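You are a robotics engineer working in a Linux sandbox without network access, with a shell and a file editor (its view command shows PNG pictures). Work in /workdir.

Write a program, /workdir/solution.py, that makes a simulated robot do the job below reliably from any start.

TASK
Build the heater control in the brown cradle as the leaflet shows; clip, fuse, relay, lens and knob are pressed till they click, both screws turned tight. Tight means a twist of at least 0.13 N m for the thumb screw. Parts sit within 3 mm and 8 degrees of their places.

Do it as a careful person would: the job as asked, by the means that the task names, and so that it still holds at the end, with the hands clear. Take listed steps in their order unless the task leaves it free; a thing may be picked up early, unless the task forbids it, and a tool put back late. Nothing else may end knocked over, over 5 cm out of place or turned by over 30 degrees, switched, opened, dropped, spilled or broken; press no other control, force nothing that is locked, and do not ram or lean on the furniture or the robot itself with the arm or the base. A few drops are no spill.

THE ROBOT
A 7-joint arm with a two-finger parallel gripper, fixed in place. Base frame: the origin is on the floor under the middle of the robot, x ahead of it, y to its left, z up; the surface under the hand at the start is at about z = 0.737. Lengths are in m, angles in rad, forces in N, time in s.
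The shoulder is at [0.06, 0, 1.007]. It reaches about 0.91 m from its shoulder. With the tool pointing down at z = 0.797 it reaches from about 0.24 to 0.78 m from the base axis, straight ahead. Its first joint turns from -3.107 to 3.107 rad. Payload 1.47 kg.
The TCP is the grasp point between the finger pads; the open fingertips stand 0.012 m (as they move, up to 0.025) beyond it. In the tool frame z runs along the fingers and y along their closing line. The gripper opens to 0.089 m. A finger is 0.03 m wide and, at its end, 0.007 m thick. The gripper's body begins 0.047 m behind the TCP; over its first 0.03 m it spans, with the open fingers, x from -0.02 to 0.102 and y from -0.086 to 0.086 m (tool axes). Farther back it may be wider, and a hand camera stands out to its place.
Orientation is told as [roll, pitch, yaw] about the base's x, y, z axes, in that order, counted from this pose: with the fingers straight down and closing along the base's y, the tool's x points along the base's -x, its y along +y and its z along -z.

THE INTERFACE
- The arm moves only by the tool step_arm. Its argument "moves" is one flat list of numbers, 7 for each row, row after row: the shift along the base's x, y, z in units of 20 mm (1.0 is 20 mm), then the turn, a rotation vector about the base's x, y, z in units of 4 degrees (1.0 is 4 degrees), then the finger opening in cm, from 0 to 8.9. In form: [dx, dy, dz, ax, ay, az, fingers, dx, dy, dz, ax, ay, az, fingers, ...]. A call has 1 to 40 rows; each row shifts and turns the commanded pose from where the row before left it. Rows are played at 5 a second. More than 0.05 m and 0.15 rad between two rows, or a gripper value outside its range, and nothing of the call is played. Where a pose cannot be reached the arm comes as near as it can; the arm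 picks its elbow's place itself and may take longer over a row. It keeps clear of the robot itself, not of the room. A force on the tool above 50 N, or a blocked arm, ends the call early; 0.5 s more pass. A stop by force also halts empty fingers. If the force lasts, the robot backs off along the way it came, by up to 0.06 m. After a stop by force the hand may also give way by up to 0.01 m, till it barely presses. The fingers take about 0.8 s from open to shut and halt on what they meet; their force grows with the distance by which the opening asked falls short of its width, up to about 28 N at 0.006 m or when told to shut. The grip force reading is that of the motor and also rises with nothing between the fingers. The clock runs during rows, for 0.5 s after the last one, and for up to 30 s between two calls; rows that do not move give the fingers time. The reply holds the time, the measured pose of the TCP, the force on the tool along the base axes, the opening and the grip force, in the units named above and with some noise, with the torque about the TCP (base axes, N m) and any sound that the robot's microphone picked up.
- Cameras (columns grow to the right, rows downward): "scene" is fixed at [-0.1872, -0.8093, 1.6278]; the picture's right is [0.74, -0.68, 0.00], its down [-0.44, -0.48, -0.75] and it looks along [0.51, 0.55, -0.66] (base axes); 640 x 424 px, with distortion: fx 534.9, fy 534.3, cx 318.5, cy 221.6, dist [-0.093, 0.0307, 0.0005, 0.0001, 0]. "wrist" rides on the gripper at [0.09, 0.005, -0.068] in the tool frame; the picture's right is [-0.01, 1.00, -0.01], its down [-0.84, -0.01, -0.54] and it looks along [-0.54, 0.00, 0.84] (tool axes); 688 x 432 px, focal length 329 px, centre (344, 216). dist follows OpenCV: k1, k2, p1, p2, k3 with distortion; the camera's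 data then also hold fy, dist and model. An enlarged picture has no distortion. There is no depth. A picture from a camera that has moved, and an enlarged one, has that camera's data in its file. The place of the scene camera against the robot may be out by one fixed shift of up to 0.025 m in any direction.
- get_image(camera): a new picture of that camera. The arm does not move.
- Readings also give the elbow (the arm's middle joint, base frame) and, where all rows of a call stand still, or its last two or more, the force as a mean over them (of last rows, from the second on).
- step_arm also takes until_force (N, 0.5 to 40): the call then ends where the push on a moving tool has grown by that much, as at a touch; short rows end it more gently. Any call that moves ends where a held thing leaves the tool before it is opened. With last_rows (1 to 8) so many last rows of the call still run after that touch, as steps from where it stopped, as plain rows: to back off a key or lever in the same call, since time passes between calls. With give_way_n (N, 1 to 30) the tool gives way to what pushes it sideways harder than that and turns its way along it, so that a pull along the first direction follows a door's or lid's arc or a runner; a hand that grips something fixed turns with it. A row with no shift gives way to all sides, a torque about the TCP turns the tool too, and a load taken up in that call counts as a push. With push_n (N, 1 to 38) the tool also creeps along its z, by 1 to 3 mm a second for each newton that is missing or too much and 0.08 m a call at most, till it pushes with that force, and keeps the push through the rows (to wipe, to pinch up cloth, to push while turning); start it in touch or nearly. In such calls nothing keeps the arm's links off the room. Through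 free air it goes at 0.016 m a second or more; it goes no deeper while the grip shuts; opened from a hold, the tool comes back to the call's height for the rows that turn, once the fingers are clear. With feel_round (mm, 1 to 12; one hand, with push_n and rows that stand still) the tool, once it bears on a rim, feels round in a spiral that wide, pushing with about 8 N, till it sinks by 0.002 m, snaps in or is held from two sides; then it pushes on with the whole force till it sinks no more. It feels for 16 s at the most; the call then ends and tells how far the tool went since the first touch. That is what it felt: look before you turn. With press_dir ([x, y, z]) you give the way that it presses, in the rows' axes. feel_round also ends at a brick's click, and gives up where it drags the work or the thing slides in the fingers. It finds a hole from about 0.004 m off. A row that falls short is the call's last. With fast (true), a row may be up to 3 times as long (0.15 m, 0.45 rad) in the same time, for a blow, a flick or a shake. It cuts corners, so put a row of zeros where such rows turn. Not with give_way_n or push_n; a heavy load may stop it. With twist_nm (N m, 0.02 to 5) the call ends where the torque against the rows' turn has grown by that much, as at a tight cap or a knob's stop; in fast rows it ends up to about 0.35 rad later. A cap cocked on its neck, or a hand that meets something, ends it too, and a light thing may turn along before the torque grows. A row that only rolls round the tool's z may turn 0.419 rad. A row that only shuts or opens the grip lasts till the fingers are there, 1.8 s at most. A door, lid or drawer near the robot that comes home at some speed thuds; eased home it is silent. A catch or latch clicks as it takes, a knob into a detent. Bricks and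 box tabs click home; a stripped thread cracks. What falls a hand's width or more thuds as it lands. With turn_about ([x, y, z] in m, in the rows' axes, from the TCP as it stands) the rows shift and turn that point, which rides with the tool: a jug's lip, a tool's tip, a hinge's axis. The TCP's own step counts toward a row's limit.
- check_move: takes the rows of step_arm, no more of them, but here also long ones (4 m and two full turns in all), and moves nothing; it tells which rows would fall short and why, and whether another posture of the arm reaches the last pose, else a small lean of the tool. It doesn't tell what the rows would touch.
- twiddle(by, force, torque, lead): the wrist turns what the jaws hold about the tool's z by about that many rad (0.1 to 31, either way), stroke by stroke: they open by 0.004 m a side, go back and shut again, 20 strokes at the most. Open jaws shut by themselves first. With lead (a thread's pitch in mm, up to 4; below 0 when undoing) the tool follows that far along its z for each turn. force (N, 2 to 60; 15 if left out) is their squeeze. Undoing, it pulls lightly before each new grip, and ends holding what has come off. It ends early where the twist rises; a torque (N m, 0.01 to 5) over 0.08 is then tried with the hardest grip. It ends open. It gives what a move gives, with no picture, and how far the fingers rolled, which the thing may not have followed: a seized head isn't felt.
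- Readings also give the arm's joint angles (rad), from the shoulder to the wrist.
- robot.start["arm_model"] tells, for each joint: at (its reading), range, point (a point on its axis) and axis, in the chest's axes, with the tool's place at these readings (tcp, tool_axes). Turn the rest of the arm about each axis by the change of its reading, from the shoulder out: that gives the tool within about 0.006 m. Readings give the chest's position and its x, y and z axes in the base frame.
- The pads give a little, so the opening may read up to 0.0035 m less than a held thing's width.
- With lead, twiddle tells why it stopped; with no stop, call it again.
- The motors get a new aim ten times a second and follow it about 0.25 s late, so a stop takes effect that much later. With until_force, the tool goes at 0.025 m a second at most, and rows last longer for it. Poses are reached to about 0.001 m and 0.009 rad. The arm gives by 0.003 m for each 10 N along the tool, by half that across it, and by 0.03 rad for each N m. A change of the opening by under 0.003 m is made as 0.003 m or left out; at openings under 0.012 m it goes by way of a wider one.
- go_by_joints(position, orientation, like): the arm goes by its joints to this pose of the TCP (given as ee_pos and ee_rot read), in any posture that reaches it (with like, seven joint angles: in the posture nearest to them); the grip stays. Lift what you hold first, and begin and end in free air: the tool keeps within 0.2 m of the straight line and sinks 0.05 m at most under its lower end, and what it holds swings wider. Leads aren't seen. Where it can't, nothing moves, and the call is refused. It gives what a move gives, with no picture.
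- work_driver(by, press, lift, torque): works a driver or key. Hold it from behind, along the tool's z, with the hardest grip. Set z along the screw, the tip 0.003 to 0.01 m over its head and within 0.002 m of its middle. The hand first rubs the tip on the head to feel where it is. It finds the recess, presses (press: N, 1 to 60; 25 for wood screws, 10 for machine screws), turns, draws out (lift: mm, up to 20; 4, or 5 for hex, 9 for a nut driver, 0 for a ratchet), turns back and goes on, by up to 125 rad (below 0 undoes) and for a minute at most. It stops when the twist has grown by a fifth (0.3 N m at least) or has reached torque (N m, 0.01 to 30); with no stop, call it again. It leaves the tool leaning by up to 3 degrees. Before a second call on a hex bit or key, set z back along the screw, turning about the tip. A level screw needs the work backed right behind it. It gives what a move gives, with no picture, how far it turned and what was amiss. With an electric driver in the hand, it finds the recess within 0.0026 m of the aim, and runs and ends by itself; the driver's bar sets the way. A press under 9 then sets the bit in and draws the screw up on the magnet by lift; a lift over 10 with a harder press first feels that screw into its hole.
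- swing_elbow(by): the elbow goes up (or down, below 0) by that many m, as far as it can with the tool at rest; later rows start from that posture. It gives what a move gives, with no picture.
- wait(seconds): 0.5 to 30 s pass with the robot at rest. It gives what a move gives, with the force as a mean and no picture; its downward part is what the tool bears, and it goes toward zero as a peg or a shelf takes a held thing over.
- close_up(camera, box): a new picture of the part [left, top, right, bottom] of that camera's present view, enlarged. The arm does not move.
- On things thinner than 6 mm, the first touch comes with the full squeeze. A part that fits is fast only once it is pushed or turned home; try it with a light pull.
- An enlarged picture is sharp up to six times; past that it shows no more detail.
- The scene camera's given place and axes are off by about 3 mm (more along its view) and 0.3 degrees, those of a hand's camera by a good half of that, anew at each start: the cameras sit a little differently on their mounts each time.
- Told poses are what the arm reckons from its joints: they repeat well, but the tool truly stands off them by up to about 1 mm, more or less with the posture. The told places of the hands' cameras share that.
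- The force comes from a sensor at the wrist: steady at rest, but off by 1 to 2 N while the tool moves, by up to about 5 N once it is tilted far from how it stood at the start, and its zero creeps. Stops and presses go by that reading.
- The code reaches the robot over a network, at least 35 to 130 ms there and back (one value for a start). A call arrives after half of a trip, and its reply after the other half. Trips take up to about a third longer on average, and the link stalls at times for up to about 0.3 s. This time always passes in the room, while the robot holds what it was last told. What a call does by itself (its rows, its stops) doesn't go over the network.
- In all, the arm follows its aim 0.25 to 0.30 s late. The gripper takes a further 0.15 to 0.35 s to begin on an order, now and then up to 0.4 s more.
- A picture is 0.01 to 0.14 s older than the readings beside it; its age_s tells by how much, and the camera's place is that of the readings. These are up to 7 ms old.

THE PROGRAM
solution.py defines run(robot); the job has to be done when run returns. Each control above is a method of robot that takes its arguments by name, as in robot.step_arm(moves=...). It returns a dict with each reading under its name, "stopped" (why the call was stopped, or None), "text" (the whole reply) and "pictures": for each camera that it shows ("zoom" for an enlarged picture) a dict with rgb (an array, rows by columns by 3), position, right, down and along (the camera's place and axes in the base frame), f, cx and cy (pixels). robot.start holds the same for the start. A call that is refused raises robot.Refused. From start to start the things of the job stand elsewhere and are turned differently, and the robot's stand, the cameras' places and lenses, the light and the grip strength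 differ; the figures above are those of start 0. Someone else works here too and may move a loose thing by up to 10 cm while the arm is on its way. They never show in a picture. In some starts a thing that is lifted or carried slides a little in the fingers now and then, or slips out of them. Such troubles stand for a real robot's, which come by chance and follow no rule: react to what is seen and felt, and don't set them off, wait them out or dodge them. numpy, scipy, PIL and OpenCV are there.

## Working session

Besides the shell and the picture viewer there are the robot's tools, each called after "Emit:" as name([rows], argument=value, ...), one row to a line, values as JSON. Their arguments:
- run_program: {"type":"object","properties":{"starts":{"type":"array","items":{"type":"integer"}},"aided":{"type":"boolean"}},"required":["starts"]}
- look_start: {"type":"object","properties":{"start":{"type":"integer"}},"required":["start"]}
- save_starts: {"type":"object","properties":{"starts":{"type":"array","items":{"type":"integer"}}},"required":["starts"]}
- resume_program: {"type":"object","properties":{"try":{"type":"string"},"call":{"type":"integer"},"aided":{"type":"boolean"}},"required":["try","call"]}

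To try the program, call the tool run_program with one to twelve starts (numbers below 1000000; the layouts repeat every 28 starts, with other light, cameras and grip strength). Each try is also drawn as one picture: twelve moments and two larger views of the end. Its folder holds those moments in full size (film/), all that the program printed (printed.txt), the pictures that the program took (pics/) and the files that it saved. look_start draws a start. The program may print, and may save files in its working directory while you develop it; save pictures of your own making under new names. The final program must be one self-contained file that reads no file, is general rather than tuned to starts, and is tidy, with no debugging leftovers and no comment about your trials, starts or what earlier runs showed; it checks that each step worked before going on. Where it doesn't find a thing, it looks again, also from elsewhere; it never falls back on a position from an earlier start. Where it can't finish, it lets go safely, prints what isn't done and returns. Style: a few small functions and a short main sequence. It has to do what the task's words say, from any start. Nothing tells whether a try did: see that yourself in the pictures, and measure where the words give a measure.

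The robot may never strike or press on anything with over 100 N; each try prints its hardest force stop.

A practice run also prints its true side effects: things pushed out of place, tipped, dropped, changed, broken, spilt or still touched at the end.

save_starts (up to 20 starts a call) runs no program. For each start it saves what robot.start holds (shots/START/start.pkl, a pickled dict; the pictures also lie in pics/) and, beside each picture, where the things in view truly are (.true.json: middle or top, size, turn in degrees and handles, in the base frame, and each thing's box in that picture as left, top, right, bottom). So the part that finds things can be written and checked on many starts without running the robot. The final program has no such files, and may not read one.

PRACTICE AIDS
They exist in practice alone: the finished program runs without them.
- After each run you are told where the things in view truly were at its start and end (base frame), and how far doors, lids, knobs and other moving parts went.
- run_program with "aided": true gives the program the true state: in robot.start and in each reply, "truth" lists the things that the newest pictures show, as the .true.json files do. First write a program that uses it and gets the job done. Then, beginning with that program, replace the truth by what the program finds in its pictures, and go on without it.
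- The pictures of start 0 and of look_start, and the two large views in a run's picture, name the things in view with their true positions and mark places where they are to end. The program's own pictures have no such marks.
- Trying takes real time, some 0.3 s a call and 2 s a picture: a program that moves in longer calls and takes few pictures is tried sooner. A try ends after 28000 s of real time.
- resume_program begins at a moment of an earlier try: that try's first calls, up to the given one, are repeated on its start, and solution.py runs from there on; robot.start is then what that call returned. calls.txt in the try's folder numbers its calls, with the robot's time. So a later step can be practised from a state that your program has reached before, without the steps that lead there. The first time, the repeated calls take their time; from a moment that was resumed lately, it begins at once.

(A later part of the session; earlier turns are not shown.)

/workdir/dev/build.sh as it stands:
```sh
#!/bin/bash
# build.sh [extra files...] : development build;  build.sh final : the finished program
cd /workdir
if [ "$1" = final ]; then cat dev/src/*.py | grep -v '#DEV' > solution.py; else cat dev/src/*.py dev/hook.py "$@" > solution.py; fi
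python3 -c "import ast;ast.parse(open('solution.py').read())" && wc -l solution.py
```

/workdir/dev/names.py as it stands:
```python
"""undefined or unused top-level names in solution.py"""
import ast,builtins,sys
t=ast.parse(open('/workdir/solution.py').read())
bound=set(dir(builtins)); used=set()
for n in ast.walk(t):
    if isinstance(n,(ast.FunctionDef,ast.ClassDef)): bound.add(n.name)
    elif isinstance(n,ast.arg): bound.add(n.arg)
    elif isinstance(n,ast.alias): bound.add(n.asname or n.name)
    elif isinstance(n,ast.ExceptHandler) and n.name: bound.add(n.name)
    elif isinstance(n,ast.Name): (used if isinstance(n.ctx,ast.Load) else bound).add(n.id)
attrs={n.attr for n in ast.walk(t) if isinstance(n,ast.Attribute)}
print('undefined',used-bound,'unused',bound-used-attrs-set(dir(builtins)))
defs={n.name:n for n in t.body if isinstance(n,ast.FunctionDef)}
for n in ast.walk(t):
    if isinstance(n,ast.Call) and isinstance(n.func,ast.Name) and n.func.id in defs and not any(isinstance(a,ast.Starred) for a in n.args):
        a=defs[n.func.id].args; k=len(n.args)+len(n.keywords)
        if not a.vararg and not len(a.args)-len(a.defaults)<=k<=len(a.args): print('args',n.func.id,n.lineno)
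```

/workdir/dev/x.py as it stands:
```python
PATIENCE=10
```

```bash
cd /workdir/dev; ./lg 040_start2 0 'settle|hold|host|shut' | cut -c1-170
```

```text
1011 SAVE resumed
1011 SAVE before lamp
1015 fallen 1013 1015 .01
1019 identify 1019 217 lamp [1. -. -.] 4 [.72 .83 .9 .99]
1021 identify 1021 216 lamp [1. -. .] 4 [.72 .83 .9 .99]
1021 aside lamp merit .51 w 7.5 mid [-10.5 . 21.7] | f/l [-169. -.] lift 3.5 gap 8 tw 14 | f/l [-220. 70.] lift 1.0 gap 8 tw 156
1023 take lamp 1023 .82 foot .0 [1. -. -.] [-.03 .2 .]
1037 down 0 [.19 .07 -1.43] [1.2 -.6 -1.5]
1039 SAVE during lamp
1041 identify 1041 84 lamp [-. -. 1.] 8 [.77 .71 .88 1.] lamp [. -. 1.] 8 [.77 .71 .89 .99]
1041 identify 1041 22 lamp [. . 1.] 8 [.04 .38 .25 .12]
1041 grip lamp merit .56 w 7.5 mid [. -. 23.4] | f/l [55. .] lift .0 gap 8 tw 138 | f/l [-192. -.] lift .0 gap 3 tw 44
1043 take lamp 1043 .79 foot 8.09 [-.01 . 1.] [-.07 -.17 .]
1054 down 0 [-.55 .34 4.86] [.9 1.4 -.5]
1056 down 1 [-.84 .26 4.48] [.9 .9 -.7]
1058 down 2 [-.69 -.77 -.53] [-1.2 1.8 1.3]
1058 SAVE in lamp
1061 there lamp 1061 .71 .98
1061 seat lamp [-1.25 -1.35 .02] .17
1061 SAVE before cover
1065 identify 1065 14790 cover [. -. 1.] 0 [.81 .88 .97 1.] cover [-. -. 1.] 0 [.75 .75 .97 .99]
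1065 holes [3.4 5.4]
1065 aside cover NONE
1069 drag cover 0 70 45 45 [.94 .33 -.21] [1.1 2. 2.2]
1070 dragged [-67.16 -15.47 -.31] [2.7 1.9 3.4]
1071 SAVE during cover
1073 identify 1073 13783 cover [. -. 1.] 0 [.8 .88 .96 1.] cover [-. . 1.] 0 [.75 .76 .97 1.]
1073 holes [3.52 5.39]
1073 aside cover NONE
1076 drag cover 50 70 15 0 [1.13 -.43 -.09] [.5 1. 1.6]
1077 dragged [-29.87 -61.63 .01] [.6 1.5 3.9]
1078 SAVE during cover
1080 identify 1080 15000 cover [. -. 1.] 0 [.8 .88 .98 .96] cover [-. . 1.] 0 [.76 .78 .98 .96]
1080 holes [3.35 5.42]
1080 grip cover merit .94 w 59.4 mid [. -. 22.] | f/l [-80. .] lift .6 gap 8 tw -91 | f/l [-52. .] lift .0 gap 8 tw -89
1082 take cover 1082 .92 foot -.22 [. . 1.] [-.46 -.08 .01]
1091 TROUBLE TEST DROP
1091 SAVE during cover
1093 fallen 1063 1093 .06
1096 identify 1096 15439
1096 identify 1096 7685
1096 identify 1096 7668 cover [-. . 1.] 1 [.74 .85 .74 1.] cover [. -. 1.] 1 [.68 .76 .74 .99]
1098 identify 1098 13159 cover [. -. 1.] 1 [.79 .87 .95 1.] cover [-. . 1.] 1 [.74 .76 .95 1.]
1098 holes [3.34 5.55]
1098 grip cover merit .98 w 59.4 mid [-. -. 21.4] | f/l [-253. -.] lift .0 gap 8 tw 92 | f/l [-232. -.] lift .0 gap 8 tw 91
1100 take cover 1100 .91 foot -.2 [-. -. 1.] [.19 -.03 .01]
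1111 down 0 [.26 .74 -.43] [-.4 1.1 2.9]
1111 SAVE in cover
1114 there cover 1114 .94 1.0
1114 seat cover [.79 -.25 .37] .52
1114 SAVE before screw
1118 identify 1118 320 screw [. -. -1.] 26 [.4 .35 .66 .85]
1118 identify 1118 175 screw [1. . -.] 9 [.53 .78 .66 .89]
1118 identify 1118 111
1118 there screw 1118 .78 .88
1118 aside screw merit .45 w 18.4 mid [-8.7 -. 23.1] | f/l [-213. -15.] lift 2.8 gap 8 tw 44 | f/l [-80. 75.] lift .0 gap 8 tw -134
1120 take screw 1120 .81 foot .0 [1. . .] [-.35 .69 .]
1131 down 0 [-.09 .12 -1.91] [3.5 3.1 -1.3]
1133 SAVE during screw
1135 identify 1135 310 screw [. . 1.] 7 [.92 .89 .89 1.] screw [1. -. -.] 27 [.61 .36 .79 .98]
1135 grip screw merit .86 w 18.4 mid [-. . 28.5] | f/l [-52. .] lift .0 gap 8 tw -123 | f/l [-12. .] lift .0 gap 8 tw -121
1137 take screw 1137 .86 foot 7.11 [.01 .01 1.] [-.41 .08 .]
1146 TROUBLE TEST DROP
1146 SAVE during screw
1148 fallen 1116 1148 .03
1151 identify 1151 306 screw [-. -. -1.] 26 [.89 .85 .96 .99]
1153 identify 1153 306 screw [. -. -1.] 26 [.77 .68 .91 .92]
1153 aside screw merit .80 w 18.4 mid [6. . 12.5] | f/l [-257. .] lift 3.7 gap 8 tw 100 | f/l [-240. .] lift .0 gap 8 tw 90
1155 take screw 1155 .8 foot -.0 [. -. -1.] [.15 .28 .]
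1162 put [-.21 -.77 -.09] [1.3 1.3 -.5]
1164 SAVE during screw
1166 identify 1166 314 screw [-. . -1.] 26 [.8 .78 .92 .92]
1166 aside screw merit .18 w 18.4 mid [-9.9 . 14.8] | f/l [-177. -5.] lift 5.2 gap 8 tw 22 | f/l [-240. 66.] lift .0 gap 8 tw 155
1168 take screw 1168 .77 foot -.0 [-. . -1.] [.12 -.12 .]
1175 put [.04 -.2 -.05] [1.3 -.3 -1.8]
1177 SAVE during screw
1179 identify 1179 321 screw [1. -. -.] 9 [.63 .77 .85 .88]
1179 aside screw merit .41 w 18.4 mid [-9.3 . 23.3] | f/l [-240. -15.] lift 2.8 gap 8 tw 71 | f/l [-260. 75.] lift .5 gap 8 tw 139
1181 take screw 1181 .77 foot .0 [1. -. .] [.12 .27 -.]
1194 down 0 [-.11 .47 -1.47] [2. -.8 -2.3]
1196 SAVE during screw
1198 identify 1198 283 screw [. . 1.] 7 [.82 .82 .84 .94] screw [1. . -.] 27 [.56 .38 .75 .93]
1198 grip screw merit .86 w 18.4 mid [-. . 28.5] | f/l [46. -.] lift .0 gap 8 tw 139 | f/l [88. .] lift .0 gap 8 tw 139
1200 take screw 1200 .8 foot 7.07 [.01 .01 1.] [-.2 .13 .]
1209 top [-8.13 1.63 11.96] [1. .9 .8]
1214 down 0 [-.34 -.12 4.02] [.8 1.2 -.9]
1215 twiddle [459.2 422.6 816.9] [1.6 1.7 -1.6] 27.6 : 3.997 strokes: 2 None
1215 SAVE in screw
1218 TROUBLE the arm stopped on its way (out of reach)
1218 SAVE during screw
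1221 untwist [.81 . . 1.7 . 1.4 -2.53] [.85 -.15 -.03 1.79 -.01 1.5 -2.52]
1223 identify 1223 229 screw [-. . 1.] 39 [.8 .69 .74 1.] screw [-. . 1.] 42 [.76 .63 .73 1.]
1223 seat screw [.65 -.08 3.06] 3.75
1229 twiddle [458.6 423.7 815.] [1.5 1.5 -1.5] 27.9 : 12.008 strokes: 5 None
1231 twiddle [459.1 422.5 815.5] [1.6 1.7 -1.6] 27.9 : 12.008 strokes: 5 None
1234 twiddle [458.8 422.5 815.2] [1.7 1.5 -1.7] 27.6 : 3.107 strokes: 3 stopped: the twist at the wrist rose to the torque asked for the twist at the wrist rose to the to
1237 there screw 1237 .67 .98
1237 seat screw [-.6 .19 .07] .22
1237 SAVE before screw
1241 identify 1241 288 screw [1. -. .] 9 [.68 .75 .89 .95]
1241 aside screw merit .78 w 18.4 mid [7.9 -. 18.1] | f/l [-181. -.] lift .0 gap 8 tw 0 | f/l [-90. -.] lift .0 gap 8 tw -65
1243 take screw 1243 .8 foot .0 [1. -. .] [-.48 -.06 .]
1250 put [-.68 -. .] [1.3 1.6 -1.4]
1252 SAVE during screw
1254 identify 1254 383 screw [1. . .] 9 [.73 .71 .97 .99] screw [-. -. -1.] 26 [.51 .42 .78 .93]
1254 aside screw merit .26 w 18.4 mid [-6.5 -. 24.6] | f/l [90. -20.] lift 4.3 gap 8 tw 65 | f/l [-260. 70.] lift 1.0 gap 5 tw 141
1256 take screw 1256 .81 foot .0 [1. . .] [.23 .26 .]
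1266 down 0 [.03 .31 -1.] [2.2 . -1.6]
1268 SAVE during screw
1270 identify 1270 308 screw [. . 1.] 7 [.85 .84 .88 .95]
1270 grip screw merit .83 w 18.4 mid [-. . 28.5] | f/l [45. -.] lift .0 gap 8 tw 143 | f/l [68. .] lift .0 gap 8 tw 144
1272 take screw 1272 .82 foot 7.06 [.01 -. 1.] [.03 -.19 .]
1281 TROUBLE TEST DROP
1281 SAVE during screw
1283 fallen 1239 1283 .07
1286 identify 1286 292 screw [1. -. .] 27 [.74 .9 .85 1.] screw [1. -. -.] 27 [.74 .9 .85 1.]
1288 identify 1288 319 screw [1. -. .] 27 [.72 .87 .86 .96] screw [1. -. .] 27 [.71 .87 .86 .94]
1288 aside screw merit .38 w 18.4 mid [-8.6 . 23.9] | f/l [-50. -15.] lift 3.5 gap 8 tw -95 | f/l [-80. 75.] lift .0 gap 8 tw -134
1291 take screw 1291 .81 foot 17.53 [1. -. .01] [-.22 -.44 .01]
1303 down 0 [-.47 -.01 -2.03] [4.3 2.7 -1.8]
1305 SAVE during screw
1307 identify 1307 308 screw [. . 1.] 7 [.91 .89 .88 1.] screw [1. . .] 27 [.61 .36 .77 .99]
1307 grip screw merit .84 w 18.4 mid [-. . 28.5] | f/l [-52. .] lift .0 gap 8 tw -123 | f/l [-32. .] lift .0 gap 8 tw -116
1309 take screw 1309 .85 foot 7.1 [. .01 1.] [-.03 .07 .]
1318 top [7.33 -1.6 12.] [.8 1.1 .7]
1324 down 0 [-.1 .48 3.99] [1.4 1.1 -1.2]
1325 twiddle [520.9 284.2 816.7] [1.6 1.4 -2.1] 27.6 : 3.997 strokes: 2 None
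1325 SAVE in screw
1330 twiddle [521.1 284.8 815.1] [1.7 1.1 -2.1] 27.9 : 12.008 strokes: 5 None
1335 twiddle [519.8 284.4 814.8] [1.6 1.3 -1.9] 27.9 : 12.008 strokes: 5 None
1337 twiddle [520.9 284.3 816.9] [1.7 .8 -2.] 27.3 : 3.211 strokes: 3 stopped: the twist at the wrist rose to the torque asked for the twist at the wrist rose to the torq
1340 there screw 1340 .7 .93
1340 seat screw [-.18 .55 .06] .39
1340 SAVE before lens
1344 identify 1344 192 lens [-. -. 1.] 0 [.73 .84 .93 .88] lens [-. . -1.] 14 [.67 .6 .92 .93]
1344 grip lens merit .76 w 13.3 mid [. . 22.1] | f/l [-220. -.] lift .0 gap 8 tw 50 | f/l [-172. -.] lift .6 gap 8 tw 24
1346 take lens 1346 .83 foot -.0 [. . 1.] [.04 .15 -.]
1355 TROUBLE TEST DROP
1355 SAVE during lens
1357 fallen 1342 1357 .03
1360 identify 1360 225 lens [1. -. .] 7 [.72 .75 .91 .95] lens [1. -. .] 7 [.71 .76 .91 .93]
1362 identify 1362 210 lens [1. -. .] 7 [.68 .72 .91 .91] lens [1. . -.] 7 [.6 .62 .88 .89]
1362 aside lens merit .38 w 13.3 mid [-11.1 -. 21.7] | f/l [-113. -5.] lift 2.2 gap 5 tw -45 | f/l [-240. 68.] lift 1.8 gap 8 tw 157
1364 take lens 1364 .8 foot .0 [1. -. .] [-.38 -.38 .]
1374 put [-.24 .28 -.21] [1.4 -.7 -1.9]
1376 SAVE during lens
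1378 identify 1378 192 lens [-. . 1.] 0 [.76 .88 .93 .9] lens [. -. -1.] 14 [.64 .61 .93 .9]
1378 grip lens merit .64 w 13.3 mid [. . 22.1] | f/l [75. -.] lift .0 gap 8 tw 139 | f/l [-172. -.] lift .6 gap 8 tw 24
1380 take lens 1380 .86 foot -.0 [. . 1.] [.23 .23 .]
1392 down 0 [-.19 .16 .18] [. .3 1.]
1392 SAVE in lens
1401 touch [-.01 -.14 1.56]
1406 HEARD : snap
1406 press True [.99 .06 .26] [-3.2 -3.2 12.5] [-.44 -.37 -6.28]
1408 there lens 1408 .77 .97
1408 seat lens [-. -.03 -.04] .41
1408 SAVE before knob
1412 identify 1412 723 knob [. -. 1.] -0 [.78 .67 .92 .95] knob [. -. 1.] -0 [.74 .64 .92 .92]
1412 pointer 1412 909 [82. 16.85] -1.0 10.23
1412 grip knob merit .75 w 28.2 mid [4. . 19.7] | f/l [-138. 10.] lift .3 gap 8 tw 2 | f/l [-232. 10.] lift .0 gap 8 tw 100
1414 take knob 1414 .88 foot -.01 [. -. 1.] [-.08 .08 -.]
1418 pointer 1418 819 [76.76 14.62] 1.0 -.33
1423 TROUBLE TEST DROP
1423 SAVE during knob
1425 fallen 1410 1425 .02
1428 identify 1428 604 knob [1. -. .] 14 [.75 .84 .94 .99] knob [1. . -.] 14 [.58 .55 .9 .95]
1430 identify 1430 679 knob [1. -. .] 14 [.7 .76 .96 .97] knob [1. . .] 14 [.55 .44 .9 .99]
1430 aside knob merit .77 w 28.2 mid [-6.1 -. 18.9] | f/l [-247. -10.] lift .0 gap 8 tw 94 | f/l [-210. 61.] lift .0 gap 8 tw 133
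1432 take knob 1432 .72 foot -.0 [1. -. -.] [.27 -.89 -.]
1439 put [-.29 .26 .77] [1. -.4 -1.5]
1441 SAVE during knob
1443 identify 1443 719 knob [-. -. 1.] -0 [.91 .88 .93 .99] knob [. -. 1.] 0 [.74 .7 .93 .89]
1443 pointer 1443 867 [80.54 15.62] 1.0 .08
1443 grip knob merit .81 w 28.2 mid [3. . 18.5] | f/l [-98. .] lift .0 gap 8 tw -24 | f/l [-232. .] lift .0 gap 8 tw 87
1446 take knob 1446 .86 foot -.0 [-. . 1.] [-.39 -.5 .]
1450 pointer 1450 964 [83.87 18.62] 1.0 -1.14
1453 pointer 1453 724 [75.09 12.28] 1.0 -.66
1456 down 0 [.05 .64 1.54] [.8 .5 3.]
1456 SAVE in knob
1463 touch [.77 .46 1.18]
1474 HEARD : snap
1474 press True [1.47 1.46 -.22] [-5.5 -3.7 29.9] [-2.13 -.77 -18.13]
1476 there knob 1476 .84 1.0
1476 seat knob [.22 .63 .05] 1.44
1476 SAVE end
```

```bash
cd /workdir/dev; cp chaosr.py y.py; echo "RES=('038_start1',822); PATIENCE=25" >> y.py; ./build.sh dev/y.py; python3 names.py
```

```text
2215 solution.py
undefined set() unused {'os', '_', 'pose_key', 'sys', '__init__', 'run'}
```

Emit:
resume_program(try="038_start1", call=822)

```text
start 1: the program ran to its end; ended at 2928 s after 713 calls; force stops 0; side effects: none; picture: runs/041_start1/film.png
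truly, at the start (base frame, m): grey chassis middle [0.819, 0.216, 0.764], turned -165.0 degrees; ceramic terminal block middle [0.13, 0.414, 0.751], turned 168.0 degrees; brass terminal middle [0.69, -0.033, 0.755], turned 91.0 degrees; brass terminal middle [0.335, 0.136, 0.755], turned -34.0 degrees; brass terminal middle [0.371, 0.102, 0.755], turned -170.0 degrees; bimetal cut-out middle [0.459, 0.412, 0.754], turned 20.0 degrees; yellow capacitor middle [0.377, 0.65, 0.754], turned -158.0 degrees; cord grommet middle [0.163, 0.363, 0.754], turned 26.0 degrees; cord grommet middle [0.337, 0.167, 0.754], turned -44.0 degrees; neon lamp middle [0.482, 0.462, 0.758], turned -57.0 degrees; white cam spindle middle [0.202, 0.316, 0.772], turned -125.0 degrees; green reset plunger middle [0.563, 0.094, 0.775], turned -47.0 degrees; cream cover middle [0.285, 0.522, 0.759], turned 116.0 degrees; copper saddle clip middle [0.427, 0.504, 0.751], turned 149.0 degrees; red fuse carrier middle [0.113, 0.515, 0.75], turned -11.0 degrees; blue relay middle [0.261, 0.4, 0.754], turned 25.0 degrees
truly, at the end (base frame, m): grey chassis middle [0.436, 0.311, 0.77], turned -47.0 degrees; cord grommet middle [0.503, 0.239, 0.765], turned -47.0 degrees; cord grommet middle [0.369, 0.383, 0.765], turned 133.0 degrees; green reset plunger middle [0.371, 0.356, 0.777], turned 40.0 degrees; cream cover middle [0.436, 0.311, 0.779], turned -47.0 degrees; thumb screw middle [0.398, 0.381, 0.796], turned 120.0 degrees; thumb screw middle [0.475, 0.241, 0.796], turned 93.0 degrees; amber lens middle [0.5, 0.266, 0.798], turned -155.0 degrees; dial knob middle [0.47, 0.275, 0.807], turned -47.0 degrees
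spindle: TEST DROP
lamp: TEST DROP
cover: TEST DROP
screw: TEST DROP
screw: real slip
lens: TEST DROP
knob: TEST DROP
ALL DONE
```

```bash
cd /workdir/dev; ./lg 041_start1 0 'settle|hold|host|shut|SAVE|take|there|twiddle|pointer' | cut -c1-150 | head -120;  ./build.sh dev/x.py
```

```text
826 fallen 824 826 .04
830 identify 830 258 plunger [1. -. .] 23 [.68 .87 .78 .99] plunger [1. . .] 23 [.65 .82 .75 .99]
832 identify 832 457 plunger [1. . .] 23 [.67 .81 .91 .97] plunger [1. -. -.] 23 [.66 .8 .91 .97]
836 marks plunger 834 [1. . .]: 17.6 [-1. -. -.]: .0 [. 1. .]: 13.8 [-. -1. -.]: 16.6 [. . 1.]: 5.4 [-. -. -1.]: 22.3
836 end [-.51 -.86 -.] .82
836 end [-.51 -.86 -.] .82
836 end [.51 .86 .] .74
836 end [.51 .86 .] .74
836 end [.51 .86 .] .74
836 end [.51 .86 .] .74
836 end [-.51 -.86 -.] .82
836 end [-.51 -.86 -.] .82
836 aside plunger merit .57 w 8.9 mid [-6.7 . 21.6] | f/l [59. -.] lift 3.6 gap 8 tw 129 | f/l [80. 77.] lift .0 gap 8 tw 143
853 down 0 [-.33 .66 4.05] [.3 .1 .]
855 down 1 [-.12 .59 3.95] [.7 .1 .3]
857 down 2 [.75 -.62 5.18] [.4 -.2 .6]
859 down 3 [-.72 1.38 -.73] [.6 .2 .]
863 identify 863 154 plunger [. . 1.] 9 [.76 .8 .76 1.] plunger [. -. 1.] 9 [.75 .79 .76 .99]
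863 identify 863 28
863 grip plunger merit .88 w 8.9 mid [-.9 -. 30.2] | f/l [63. 10.] lift .0 gap 8 tw 138 | f/l [-247. 10.] lift .0 gap 8 tw 129
877 down 0 [.01 .37 11.84] [. -.5 .4]
879 down 1 [-.12 .08 11.74] [-.2 -.2 .3]
881 down 2 [.53 .04 -.16] [-1.2 -1.2 4.9]
884 seat plunger [.73 -.31 .02] .14
888 identify 888 750 spindle [. . 1.] 0 [.85 .73 .96 1.]
888 grip spindle merit .91 w 6.5 mid [-. . 36.9] | f/l [-156. .] lift .0 gap 8 tw 42 | f/l [-187. .] lift .0 gap 8 tw 41
899 TROUBLE TEST DROP
901 fallen 886 901 .12
904 identify 904 616
904 identify 904 266
904 identify 904 254
904 identify 904 347
904 identify 904 170
904 identify 904 158
907 identify 907 157
907 identify 907 22
908 identify 908 22
909 identify 909 995
909 identify 909 450
909 identify 909 388
909 identify 909 37
909 identify 909 22
912 identify 912 967 spindle [-. . 1.] 0 [.85 .76 .93 1.] spindle [1. . -.] 15 [.64 .53 .94 1.]
914 identify 914 753 spindle [. . 1.] 0 [.85 .76 .96 1.]
914 grip spindle merit .91 w 6.5 mid [-. . 36.9] | f/l [-178. .] lift .0 gap 8 tw 51 | f/l [-207. .] lift .0 gap 8 tw 61
929 down 0 [.15 -.23 -.35] [.1 .2 2.1]
932 seat spindle [.4 .26 .18] .41
936 identify 936 106 lamp [. . 1.] 0 [.78 .73 .87 .98]
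936 grip lamp merit .64 w 7.8 mid [-. . 23.3] | f/l [-180. .] lift .0 gap 8 tw 47 | f/l [-187. .] lift .0 gap 3 tw 38
947 TROUBLE TEST DROP
949 fallen 934 949 .08
952 identify 952 652
952 identify 952 368
952 identify 952 207
952 identify 952 359
952 identify 952 199
952 identify 952 135
952 identify 952 20
953 identify 953 234 lamp [1. -. .] 4 [.71 .81 .89 .99]
955 identify 955 236 lamp [1. -. -.] 4 [.71 .81 .89 1.]
955 aside lamp merit .88 w 7.8 mid [-.8 . 21.2] | f/l [79. .] lift 3.3 gap 8 tw 142 | f/l [90. .] lift .0 gap 8 tw 132
964 put [-.39 -.04 .25] [.3 .2 .7]
968 identify 968 239 lamp [1. -. .] 4 [.72 .77 .9 .99]
968 aside lamp merit .69 w 7.8 mid [-10.3 . 21.4] | f/l [-270. -.] lift 3.3 gap 8 tw 131 | f/l [80. 70.] lift .5 gap 8 tw 145
981 down 0 [-.16 -.52 -1.34] [.6 -.1 -.1]
985 identify 985 90 lamp [. . 1.] 9 [.69 .67 .82 .93] lamp [. -. 1.] 9 [.69 .65 .82 .93]
985 identify 985 28
985 grip lamp merit .56 w 7.8 mid [-. . 23.3] | f/l [52. .] lift .0 gap 8 tw 139 | f/l [-187. .] lift .0 gap 3 tw 38
999 down 0 [.18 -.34 5.54] [-.1 -.2 .3]
1001 down 1 [-.08 -.65 5.05] [-.1 -.3 .6]
1003 down 2 [.56 -1.11 5.04] [-.2 -.2 .3]
1005 down 3 [-.02 1.66 6.53] [.3 . .5]
1007 down 4 [-.22 -1.07 4.84] [.2 -.1 .3]
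1009 down 5 [1.21 1.05 6.44] [-.1 -.1 .7]
1014 down 0 [-.45 -.34 5.85] [-.4 -.4 .5]
1016 down 6 [-.97 1.88 6.35] [.2 -.1 .6]
1018 down 7 [.61 -1.51 .75] [-1. -.7 4.3]
1021 seat lamp [-.61 -1.26 -.01] .14
1025 identify 1025 16941 cover [. . 1.] 1 [.79 .75 .97 .99] cover [-. -. 1.] 1 [.78 .75 .97 .99]
1025 holes [3.66 5.59]
1025 grip cover merit .83 w 62.4 mid [-. -. 21.5] | f/l [-64. -.] lift .0 gap 8 tw -50 | f/l [-227. -.] lift .0 gap 8 tw 87
1037 TROUBLE TEST DROP
1039 fallen 1023 1039 .07
1042 identify 1042 17366 cover [. -. 1.] 1 [.73 .64 .95 .99] cover [-. . 1.] 1 [.72 .67 .95 .99]
1044 identify 1044 16882 cover [-. . 1.] 1 [.78 .77 .97 .99] cover [. -. 1.] 1 [.76 .73 .97 .99]
1044 holes [3.67 5.52]
1044 grip cover merit .81 w 62.4 mid [-. -. 21.5] | f/l [-70. .] lift .0 gap 8 tw -43 | f/l [-227. .] lift .0 gap 8 tw 87
1060 down 0 [-.53 .19 -.02] [-1. -1.7 3.3]
1063 seat cover [.47 .22 .66] .4
1067 identify 1067 389 screw [1. -. .] 10 [.73 .77 .92 .97]
1067 aside screw merit -.30 w 19.4 mid [20. -. 21.4] | f/l [-174. -10.] lift 6.8 gap 3 tw 10 | f/l [-210. -10.] lift .0 gap 8 tw 43
1076 put [-.15 -.27 .05] [.2 . .4]
1080 identify 1080 410 screw [1. -. .] 10 [.74 .81 .93 .95]
1080 aside screw merit .11 w 19.4 mid [-5.6 -. 25.8] | f/l [-30. -25.] lift 5.2 gap 8 tw -55 | f/l [-80. 65.] lift .0 gap 5 tw -138
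1095 down 0 [.9 .06 -.04] [. .2 .7]
1099 identify 1099 354 screw [. . 1.] 8 [.9 .85 .89 1.]
1099 grip screw merit .87 w 19.4 mid [-. . 28.6] | f/l [-50. .] lift .0 gap 8 tw -128 | f/l [-7. .] lift .0 gap 8 tw -124
1110 TROUBLE TEST DROP
1112 fallen 1065 1112 .04
1115 identify 1115 374 screw [1. -. -.] 10 [.73 .78 .94 1.]
1117 identify 1117 383 screw [1. . -.] 10 [.72 .77 .94 1.]
1117 aside screw merit .89 w 19.4 mid [-5.3 . 18.1] | f/l [79. .] lift .0 gap 8 tw 121 | f/l [-270. .] lift .0 gap 8 tw 112
1126 put [-.15 1.03 -.08] [.2 .3 .5]
1130 identify 1130 389 screw [1. -. -.] 10 [.72 .79 .93 1.] screw [-. -. -1.] 27 [.51 .4 .76 .98]
1130 aside screw merit .48 w 19.4 mid [-9.3 -. 22.8] | f/l [-270. -15.] lift 2.3 gap 8 tw 91 | f/l [80. 75.] lift .0 gap 8 tw 140
1144 down 0 [.31 -.08 -1.89] [.4 -.3 -.4]
1148 identify 1148 357 screw [. . 1.] 8 [.89 .83 .89 1.]
1148 identify 1148 21
1148 identify 1148 23
1148 grip screw merit .86 w 19.4 mid [-. . 28.6] | f/l [51. .] lift .0 gap 8 tw 135 | f/l [-267. .] lift .0 gap 8 tw 136
1159 top [-8.05 1.69 12.47] [-.1 -.2 2.5]
1164 down 0 [.02 -.48 5.56] [-.3 -.3 .8]
1183 seat screw [-.43 -1. .1] .73
1187 identify 1187 385 screw [1. . .] 10 [.69 .76 .89 .98] screw [-. . -1.] 27 [.49 .39 .71 .97]
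1187 aside screw merit .40 w 19.4 mid [-9.3 . 22.8] | f/l [68. -15.] lift 2.3 gap 8 tw 105 | f/l [80. 75.] lift .0 gap 8 tw 135
1200 down 0 [-.06 .31 -1.31] [.5 -.4 .]
1204 identify 1204 326 screw [-. . 1.] 8 [.88 .83 .85 1.]
1204 grip screw merit .86 w 19.4 mid [. . 28.6] | f/l [53. -.] lift .0 gap 8 tw 129 | f/l [73. -.] lift .0 gap 8 tw 137
1212 TROUBLE real slip
1214 fallen 1185 1214 .03
2191 solution.py
```

Emit:
run_program(starts=[14,15,16,17,18,19,6,12])

```text
start 14: the program ran to its end; ended at 1522 s after 800 calls; force stops 1, the hardest at 50 N; side effects: none; picture: runs/042_start14/film.png
truly, at the start (base frame, m): grey chassis middle [0.275, 0.779, 0.764], turned -98.0 degrees; ceramic terminal block middle [0.213, 0.501, 0.752], turned -76.0 degrees; brass terminal middle [0.414, 0.322, 0.768], turned -63.0 degrees; brass terminal middle [0.442, 0.095, 0.756], turned 147.0 degrees; brass terminal middle [0.689, 0.226, 0.756], turned 3.0 degrees; bimetal cut-out middle [0.073, 0.653, 0.755], turned -96.0 degrees; yellow capacitor middle [0.294, 0.288, 0.755], turned 53.0 degrees; cord grommet middle [0.269, 0.472, 0.755], turned -130.0 degrees; cord grommet middle [0.351, 0.645, 0.755], turned 55.0 degrees; neon lamp middle [0.496, 0.477, 0.758], turned -24.0 degrees; white cam spindle middle [0.131, 0.509, 0.772], turned -5.0 degrees; green reset plunger middle [0.524, 0.175, 0.775], turned -47.0 degrees; cream cover middle [0.645, 0.114, 0.759], turned -60.0 degrees; copper saddle clip middle [0.058, 0.604, 0.752], turned -59.0 degrees; red fuse carrier middle [0.293, 0.381, 0.751], turned 101.0 degrees; blue relay middle [0.107, 0.566, 0.755], turned -136.0 degrees
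truly, at the end (base frame, m): grey chassis middle [0.398, 0.394, 0.77], turned -47.0 degrees; cord grommet middle [0.461, 0.326, 0.765], turned -47.0 degrees; green reset plunger middle [0.337, 0.437, 0.777], turned -5.0 degrees; cream cover middle [0.399, 0.395, 0.778], turned -47.0 degrees; thumb screw middle [0.362, 0.46, 0.794], turned 112.0 degrees; thumb screw middle [0.434, 0.328, 0.794], turned 62.0 degrees; amber lens middle [0.458, 0.352, 0.796], turned 7.0 degrees; dial knob middle [0.43, 0.36, 0.805], turned -47.0 degrees
ALL DONE

start 15: the program ran to its end; ended at 1492 s after 789 calls; force stops 0; side effects: none; picture: runs/042_start15/film.png
truly, at the start (base frame, m): grey chassis middle [0.682, 0.163, 0.753], turned 55.0 degrees; ceramic terminal block middle [0.408, 0.448, 0.741], turned -118.0 degrees; brass terminal middle [0.357, 0.43, 0.745], turned 34.0 degrees; brass terminal middle [0.267, 0.168, 0.745], turned 104.0 degrees; brass terminal middle [0.551, 0.13, 0.745], turned 108.0 degrees; bimetal cut-out middle [0.223, 0.389, 0.743], turned 38.0 degrees; yellow capacitor middle [0.006, 0.55, 0.744], turned 70.0 degrees; cord grommet middle [0.125, 0.572, 0.743], turned -159.0 degrees; cord grommet middle [0.038, 0.509, 0.743], turned -61.0 degrees; neon lamp middle [0.294, 0.504, 0.747], turned 30.0 degrees; white cam spindle middle [-0.043, 0.64, 0.761], turned 5.0 degrees; green reset plunger middle [0.452, 0.156, 0.763], turned -49.0 degrees; cream cover middle [0.192, 0.665, 0.748], turned -57.0 degrees; copper saddle clip middle [0.298, 0.255, 0.74], turned -38.0 degrees; red fuse carrier middle [0.184, 0.507, 0.739], turned 59.0 degrees; blue relay middle [0.1, 0.643, 0.743], turned -140.0 degrees
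truly, at the end (base frame, m): grey chassis middle [0.333, 0.38, 0.759], turned -49.0 degrees; cord grommet middle [0.393, 0.311, 0.753], turned -49.0 degrees; green reset plunger middle [0.274, 0.424, 0.765], turned -29.0 degrees; cream cover middle [0.334, 0.38, 0.767], turned -49.0 degrees; thumb screw middle [0.367, 0.314, 0.782], turned 113.0 degrees; thumb screw middle [0.3, 0.446, 0.782], turned -170.0 degrees; amber lens middle [0.391, 0.336, 0.785], turned 119.0 degrees; dial knob middle [0.363, 0.345, 0.793], turned -49.0 degrees; heater control leaflet middle [0.582, 0.552, 0.869], turned -49.0 degrees
lens: the lens has moved
lens: the lens is not where it was
ALL DONE

start 16: the program ran to its end; ended at 1642 s after 910 calls; force stops 0; side effects: none; picture: runs/042_start16/film.png
truly, at the start (base frame, m): grey chassis middle [0.314, 0.749, 0.757], turned 120.0 degrees; ceramic terminal block middle [0.148, 0.571, 0.745], turned -26.0 degrees; brass terminal middle [0.521, 0.341, 0.755], turned 21.0 degrees; brass terminal middle [0.68, 0.398, 0.749], turned -10.0 degrees; brass terminal middle [0.685, 0.244, 0.749], turned -6.0 degrees; bimetal cut-out middle [0.328, 0.461, 0.748], turned -142.0 degrees; yellow capacitor middle [0.268, 0.413, 0.748], turned 141.0 degrees; cord grommet middle [0.537, 0.479, 0.748], turned 4.0 degrees; cord grommet middle [0.586, 0.304, 0.748], turned -43.0 degrees; neon lamp middle [0.426, 0.228, 0.751], turned -62.0 degrees; white cam spindle middle [0.404, 0.608, 0.765], turned -158.0 degrees; green reset plunger middle [0.579, 0.18, 0.768], turned -50.0 degrees; cream cover middle [0.822, 0.27, 0.752], turned -10.0 degrees; copper saddle clip middle [0.314, 0.581, 0.745], turned 67.0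 degrees; red fuse carrier middle [0.348, 0.382, 0.744], turned 122.0 degrees; blue relay middle [0.223, 0.616, 0.748], turned 137.0 degrees
truly, at the end (base frame, m): grey chassis middle [0.464, 0.405, 0.763], turned -50.0 degrees; green reset plunger middle [0.405, 0.449, 0.77], turned -50.0 degrees; cream cover middle [0.464, 0.405, 0.771], turned -50.0 degrees; thumb screw middle [0.496, 0.338, 0.787], turned -152.0 degrees; thumb screw middle [0.431, 0.471, 0.787], turned 76.0 degrees; amber lens middle [0.521, 0.36, 0.789], turned 52.0 degrees; dial knob middle [0.493, 0.369, 0.797], turned -50.0 degrees
chassis: the chassis does not go home
chassis: the chassis does not go home
chassis: the jaws missed the cut-out
chassis: the jaws missed the cut-out
chassis: the jaws missed the cut-out
chassis: the jaws missed the cut-out
chassis: the jaws missed the cut-out
chassis: the jaws missed the cut-out
chassis: the cut-out is not where it was
ALL DONE

start 17: the program ran to its end; ended at 1526 s after 764 calls; force stops 1, the hardest at 50 N; side effects: none; picture: runs/042_start17/film.png
truly, at the start (base frame, m): grey chassis middle [0.661, 0.298, 0.759], turned -123.0 degrees; ceramic terminal block middle [0.487, 0.187, 0.748], turned -30.0 degrees; brass terminal middle [0.387, -0.172, 0.752], turned -52.0 degrees; brass terminal middle [0.392, -0.439, 0.752], turned 58.0 degrees; brass terminal middle [0.41, -0.113, 0.752], turned -142.0 degrees; bimetal cut-out middle [0.365, 0.348, 0.75], turned 25.0 degrees; yellow capacitor middle [0.552, 0.135, 0.751], turned 79.0 degrees; cord grommet middle [0.294, 0.165, 0.75], turned 36.0 degrees; cord grommet middle [0.35, 0.399, 0.75], turned -72.0 degrees; neon lamp middle [0.404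, -0.479, 0.753], turned -127.0 degrees; white cam spindle middle [0.407, 0.192, 0.766], turned 118.0 degrees; green reset plunger middle [0.437, -0.293, 0.769], turned -87.0 degrees; cream cover middle [0.576, -0.257, 0.754], turned -43.0 degrees; copper saddle clip middle [0.376, -0.068, 0.747], turned -103.0 degrees; red fuse carrier middle [0.42, 0.239, 0.746], turned 99.0 degrees; blue relay middle [0.345, 0.141, 0.75], turned -155.0 degrees
truly, at the end (base frame, m): grey chassis middle [0.482, -0.042, 0.765], turned -87.0 degrees; cream cover middle [0.482, -0.042, 0.772], turned -87.0 degrees; thumb screw middle [0.496, 0.026, 0.787], turned 155.0 degrees; thumb screw middle [0.469, -0.11, 0.787], turned -111.0 degrees; amber lens middle [0.5, -0.108, 0.789], turned 150.0 degrees; dial knob middle [0.485, -0.085, 0.797], turned -86.0 degrees; heater control leaflet middle [0.811, -0.056, 0.876], turned -83.0 degrees
knob: the knob has moved
knob: the knob is not where it was
ALL DONE

start 18: the program ran to its end; ended at 1435 s after 756 calls; force stops 0; side effects: none; picture: runs/042_start18/film.png
truly, at the start (base frame, m): grey chassis middle [0.542, -0.411, 0.748], turned -82.0 degrees; ceramic terminal block middle [0.643, 0.27, 0.736], turned 24.0 degrees; brass terminal middle [0.609, -0.139, 0.74], turned -154.0 degrees; brass terminal middle [0.383, -0.142, 0.74], turned -137.0 degrees; brass terminal middle [0.621, -0.17, 0.74], turned 86.0 degrees; bimetal cut-out middle [0.305, -0.002, 0.739], turned -167.0 degrees; yellow capacitor middle [0.346, -0.003, 0.739], turned -89.0 degrees; cord grommet middle [0.357, 0.32, 0.739], turned -143.0 degrees; cord grommet middle [0.32, 0.141, 0.739], turned 176.0 degrees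; neon lamp middle [0.497, 0.056, 0.754], turned -175.0 degrees; white cam spindle middle [0.634, 0.332, 0.756], turned 89.0 degrees; green reset plunger middle [0.38, -0.291, 0.758], turned -96.0 degrees; cream cover middle [0.527, 0.202, 0.743], turned -113.0 degrees; copper saddle clip middle [0.446, 0.241, 0.736], turned -23.0 degrees; red fuse carrier middle [0.441, 0.302, 0.735], turned 81.0 degrees; blue relay middle [0.552, 0.043, 0.739], turned 141.0 degrees
truly, at the end (base frame, m): grey chassis middle [0.461, -0.05, 0.754], turned -96.0 degrees; cord grommet middle [0.469, 0.038, 0.749], turned 85.0 degrees; cream cover middle [0.461, -0.05, 0.762], turned -95.0 degrees; thumb screw middle [0.437, -0.118, 0.777], turned -156.0 degrees; thumb screw middle [0.485, 0.017, 0.777], turned 43.0 degrees; amber lens middle [0.469, -0.12, 0.779], turned -7.0 degrees; dial knob middle [0.456, -0.094, 0.787], turned -96.0 degrees; heater control leaflet middle [0.795, -0.036, 0.859], turned -105.0 degrees
ALL DONE

start 19: the program ran to its end; ended at 411 s after 173 calls; force stops 0; side effects: none; picture: runs/042_start19/film.png
truly, at the start (base frame, m): grey chassis middle [0.564, 0.072, 0.765], turned -75.0 degrees; ceramic terminal block middle [0.33, 0.167, 0.753], turned -51.0 degrees; brass terminal middle [0.308, -0.387, 0.757], turned 67.0 degrees; brass terminal middle [0.362, -0.27, 0.757], turned -120.0 degrees; brass terminal middle [0.357, -0.166, 0.757], turned -30.0 degrees; bimetal cut-out middle [0.358, 0.115, 0.755], turned -125.0 degrees; yellow capacitor middle [0.439, 0.178, 0.756], turned 36.0 degrees; cord grommet middle [0.361, -0.071, 0.755], turned 103.0 degrees; cord grommet middle [0.326, 0.074, 0.755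], turned 73.0 degrees; neon lamp middle [0.475, -0.196, 0.765], turned 74.0 degrees; white cam spindle middle [0.663, 0.226, 0.773], turned 180.0 degrees; green reset plunger middle [0.384, -0.382, 0.776], turned -94.0 degrees; cream cover middle [0.483, -0.416, 0.76], turned -72.0 degrees; copper saddle clip middle [0.268, -0.306, 0.752], turned 49.0 degrees; red fuse carrier middle [0.357, 0.342, 0.751], turned -70.0 degrees; blue relay middle [0.411, 0.278, 0.755], turned -15.0 degrees
truly, at the end (base frame, m): grey chassis middle [0.564, 0.072, 0.765], turned -75.0 degrees; ceramic terminal block middle [0.33, 0.167, 0.753], turned -51.0 degrees; brass terminal middle [0.308, -0.387, 0.757], turned 67.0 degrees; brass terminal middle [0.362, -0.27, 0.757], turned -120.0 degrees; brass terminal middle [0.357, -0.166, 0.757], turned -30.0 degrees; bimetal cut-out middle [0.358, 0.115, 0.755], turned -125.0 degrees; yellow capacitor middle [0.439, 0.178, 0.756], turned 36.0 degrees; cord grommet middle [0.361, -0.071, 0.755], turned 103.0 degrees; cord grommet middle [0.326, 0.074, 0.755], turned 73.0 degrees; neon lamp middle [0.475, -0.196, 0.765], turned 74.0 degrees; green reset plunger middle [0.384, -0.382, 0.776], turned -94.0 degrees; cream cover middle [0.483, -0.416, 0.76], turned -72.0 degrees; copper saddle clip middle [0.268, -0.306, 0.752], turned 49.0 degrees; red fuse carrier middle [0.357, 0.342, 0.751], turned -70.0 degrees; blue relay middle [0.411, 0.278, 0.755], turned -15.0 degrees; thumb screw middle [0.426, -0.272, 0.755], turned 106.0 degrees
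chassis: the terminal cannot be gripped
chassis: the lamp cannot be gripped
chassis: the lamp cannot be gripped
chassis: the lamp cannot be gripped
chassis: the lamp cannot be gripped
chassis: the lamp cannot be gripped
chassis: the lamp cannot be gripped
chassis: the lamp cannot be gripped
chassis: the lamp cannot be gripped
chassis: the lamp cannot be gripped
<run_path>.Trouble: the lamp cannot be gripped

start 6: the program ran to its end; ended at 1600 s after 818 calls; force stops 0; side effects: none; picture: runs/042_start6/film.png
truly, at the start (base frame, m): grey chassis middle [0.353, 0.637, 0.752], turned -144.0 degrees; ceramic terminal block middle [0.444, 0.511, 0.741], turned -78.0 degrees; brass terminal middle [0.727, 0.127, 0.745], turned -46.0 degrees; brass terminal middle [0.501, 0.193, 0.745], turned -168.0 degrees; brass terminal middle [0.757, 0.074, 0.745], turned 75.0 degrees; bimetal cut-out middle [0.266, 0.538, 0.744], turned -157.0 degrees; yellow capacitor middle [0.311, 0.476, 0.744], turned 134.0 degrees; cord grommet middle [0.438, 0.17, 0.744], turned 17.0 degrees; neon lamp middle [0.404, 0.37, 0.747], turned -48.0 degrees; white cam spindle middle [0.181, 0.521, 0.76], turned 64.0 degrees; green reset plunger middle [0.637, 0.097, 0.763], turned -51.0 degrees; cream cover middle [0.826, 0.12, 0.748], turned 111.0 degrees; copper saddle clip middle [0.187, 0.586, 0.741], turned 108.0 degrees; red fuse carrier middle [0.279, 0.414, 0.74], turned 70.0 degrees; blue relay middle [0.581, 0.552, 0.744], turned 4.0 degrees; thumb screw middle [0.715, 0.297, 0.744], turned 68.0 degrees
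truly, at the end (base frame, m): grey chassis middle [0.524, 0.324, 0.758], turned -51.0 degrees; green reset plunger middle [0.468, 0.368, 0.765], turned 4.0 degrees; cream cover middle [0.524, 0.324, 0.766], turned -51.0 degrees; thumb screw middle [0.554, 0.26, 0.781], turned 99.0 degrees; thumb screw middle [0.493, 0.388, 0.781], turned 148.0 degrees; amber lens middle [0.578, 0.28, 0.783], turned 27.0 degrees; dial knob middle [0.551, 0.29, 0.791], turned -51.0 degrees
chassis: the arm stopped on its way (stopped in row 8: the held thing left the tool; the commanded pose is now the measured one)
fuse: the fuse has moved
fuse: the fuse is not where it was
screw: the arm stopped on its way (out of reach)
screw: the arm stopped on its way (out of reach)
ALL DONE

start 12: the program ran to its end; ended at 1456 s after 752 calls; force stops 0; side effects: none; picture: runs/042_start12/film.png
truly, at the start (base frame, m): grey chassis middle [0.31, 0.658, 0.756], turned -20.0 degrees; ceramic terminal block middle [0.173, 0.494, 0.745], turned -118.0 degrees; brass terminal middle [0.69, -0.043, 0.749], turned -133.0 degrees; brass terminal middle [0.512, 0.184, 0.749], turned 53.0 degrees; brass terminal middle [0.516, 0.08, 0.749], turned -179.0 degrees; bimetal cut-out middle [0.24, 0.398, 0.748], turned -23.0 degrees; yellow capacitor middle [0.547, 0.409, 0.748], turned 133.0 degrees; cord grommet middle [0.278, 0.382, 0.748], turned -48.0 degrees; cord grommet middle [0.579, 0.461, 0.748], turned -105.0 degrees; neon lamp middle [0.751, 0.323, 0.751], turned -156.0 degrees; white cam spindle middle [0.282, 0.466, 0.764], turned -6.0 degrees; green reset plunger middle [0.654, 0.102, 0.766], turned -49.0 degrees; cream cover middle [0.858, 0.085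, 0.752], turned -172.0 degrees; copper saddle clip middle [0.425, 0.249, 0.745], turned 129.0 degrees; red fuse carrier middle [0.385, 0.48, 0.744], turned -64.0 degrees; blue relay middle [0.399, 0.405, 0.748], turned 175.0 degrees
truly, at the end (base frame, m): grey chassis middle [0.535, 0.327, 0.762], turned -49.0 degrees; cord grommet middle [0.479, 0.392, 0.758], turned 131.0 degrees; green reset plunger middle [0.48, 0.368, 0.768], turned 5.0 degrees; cream cover middle [0.536, 0.327, 0.77], turned -49.0 degrees; thumb screw middle [0.567, 0.265, 0.784], turned 33.0 degrees; thumb screw middle [0.504, 0.389, 0.784], turned 73.0 degrees; amber lens middle [0.59, 0.286, 0.786], turned 141.0 degrees; dial knob middle [0.563, 0.295, 0.794], turned -50.0 degrees
ALL DONE
```

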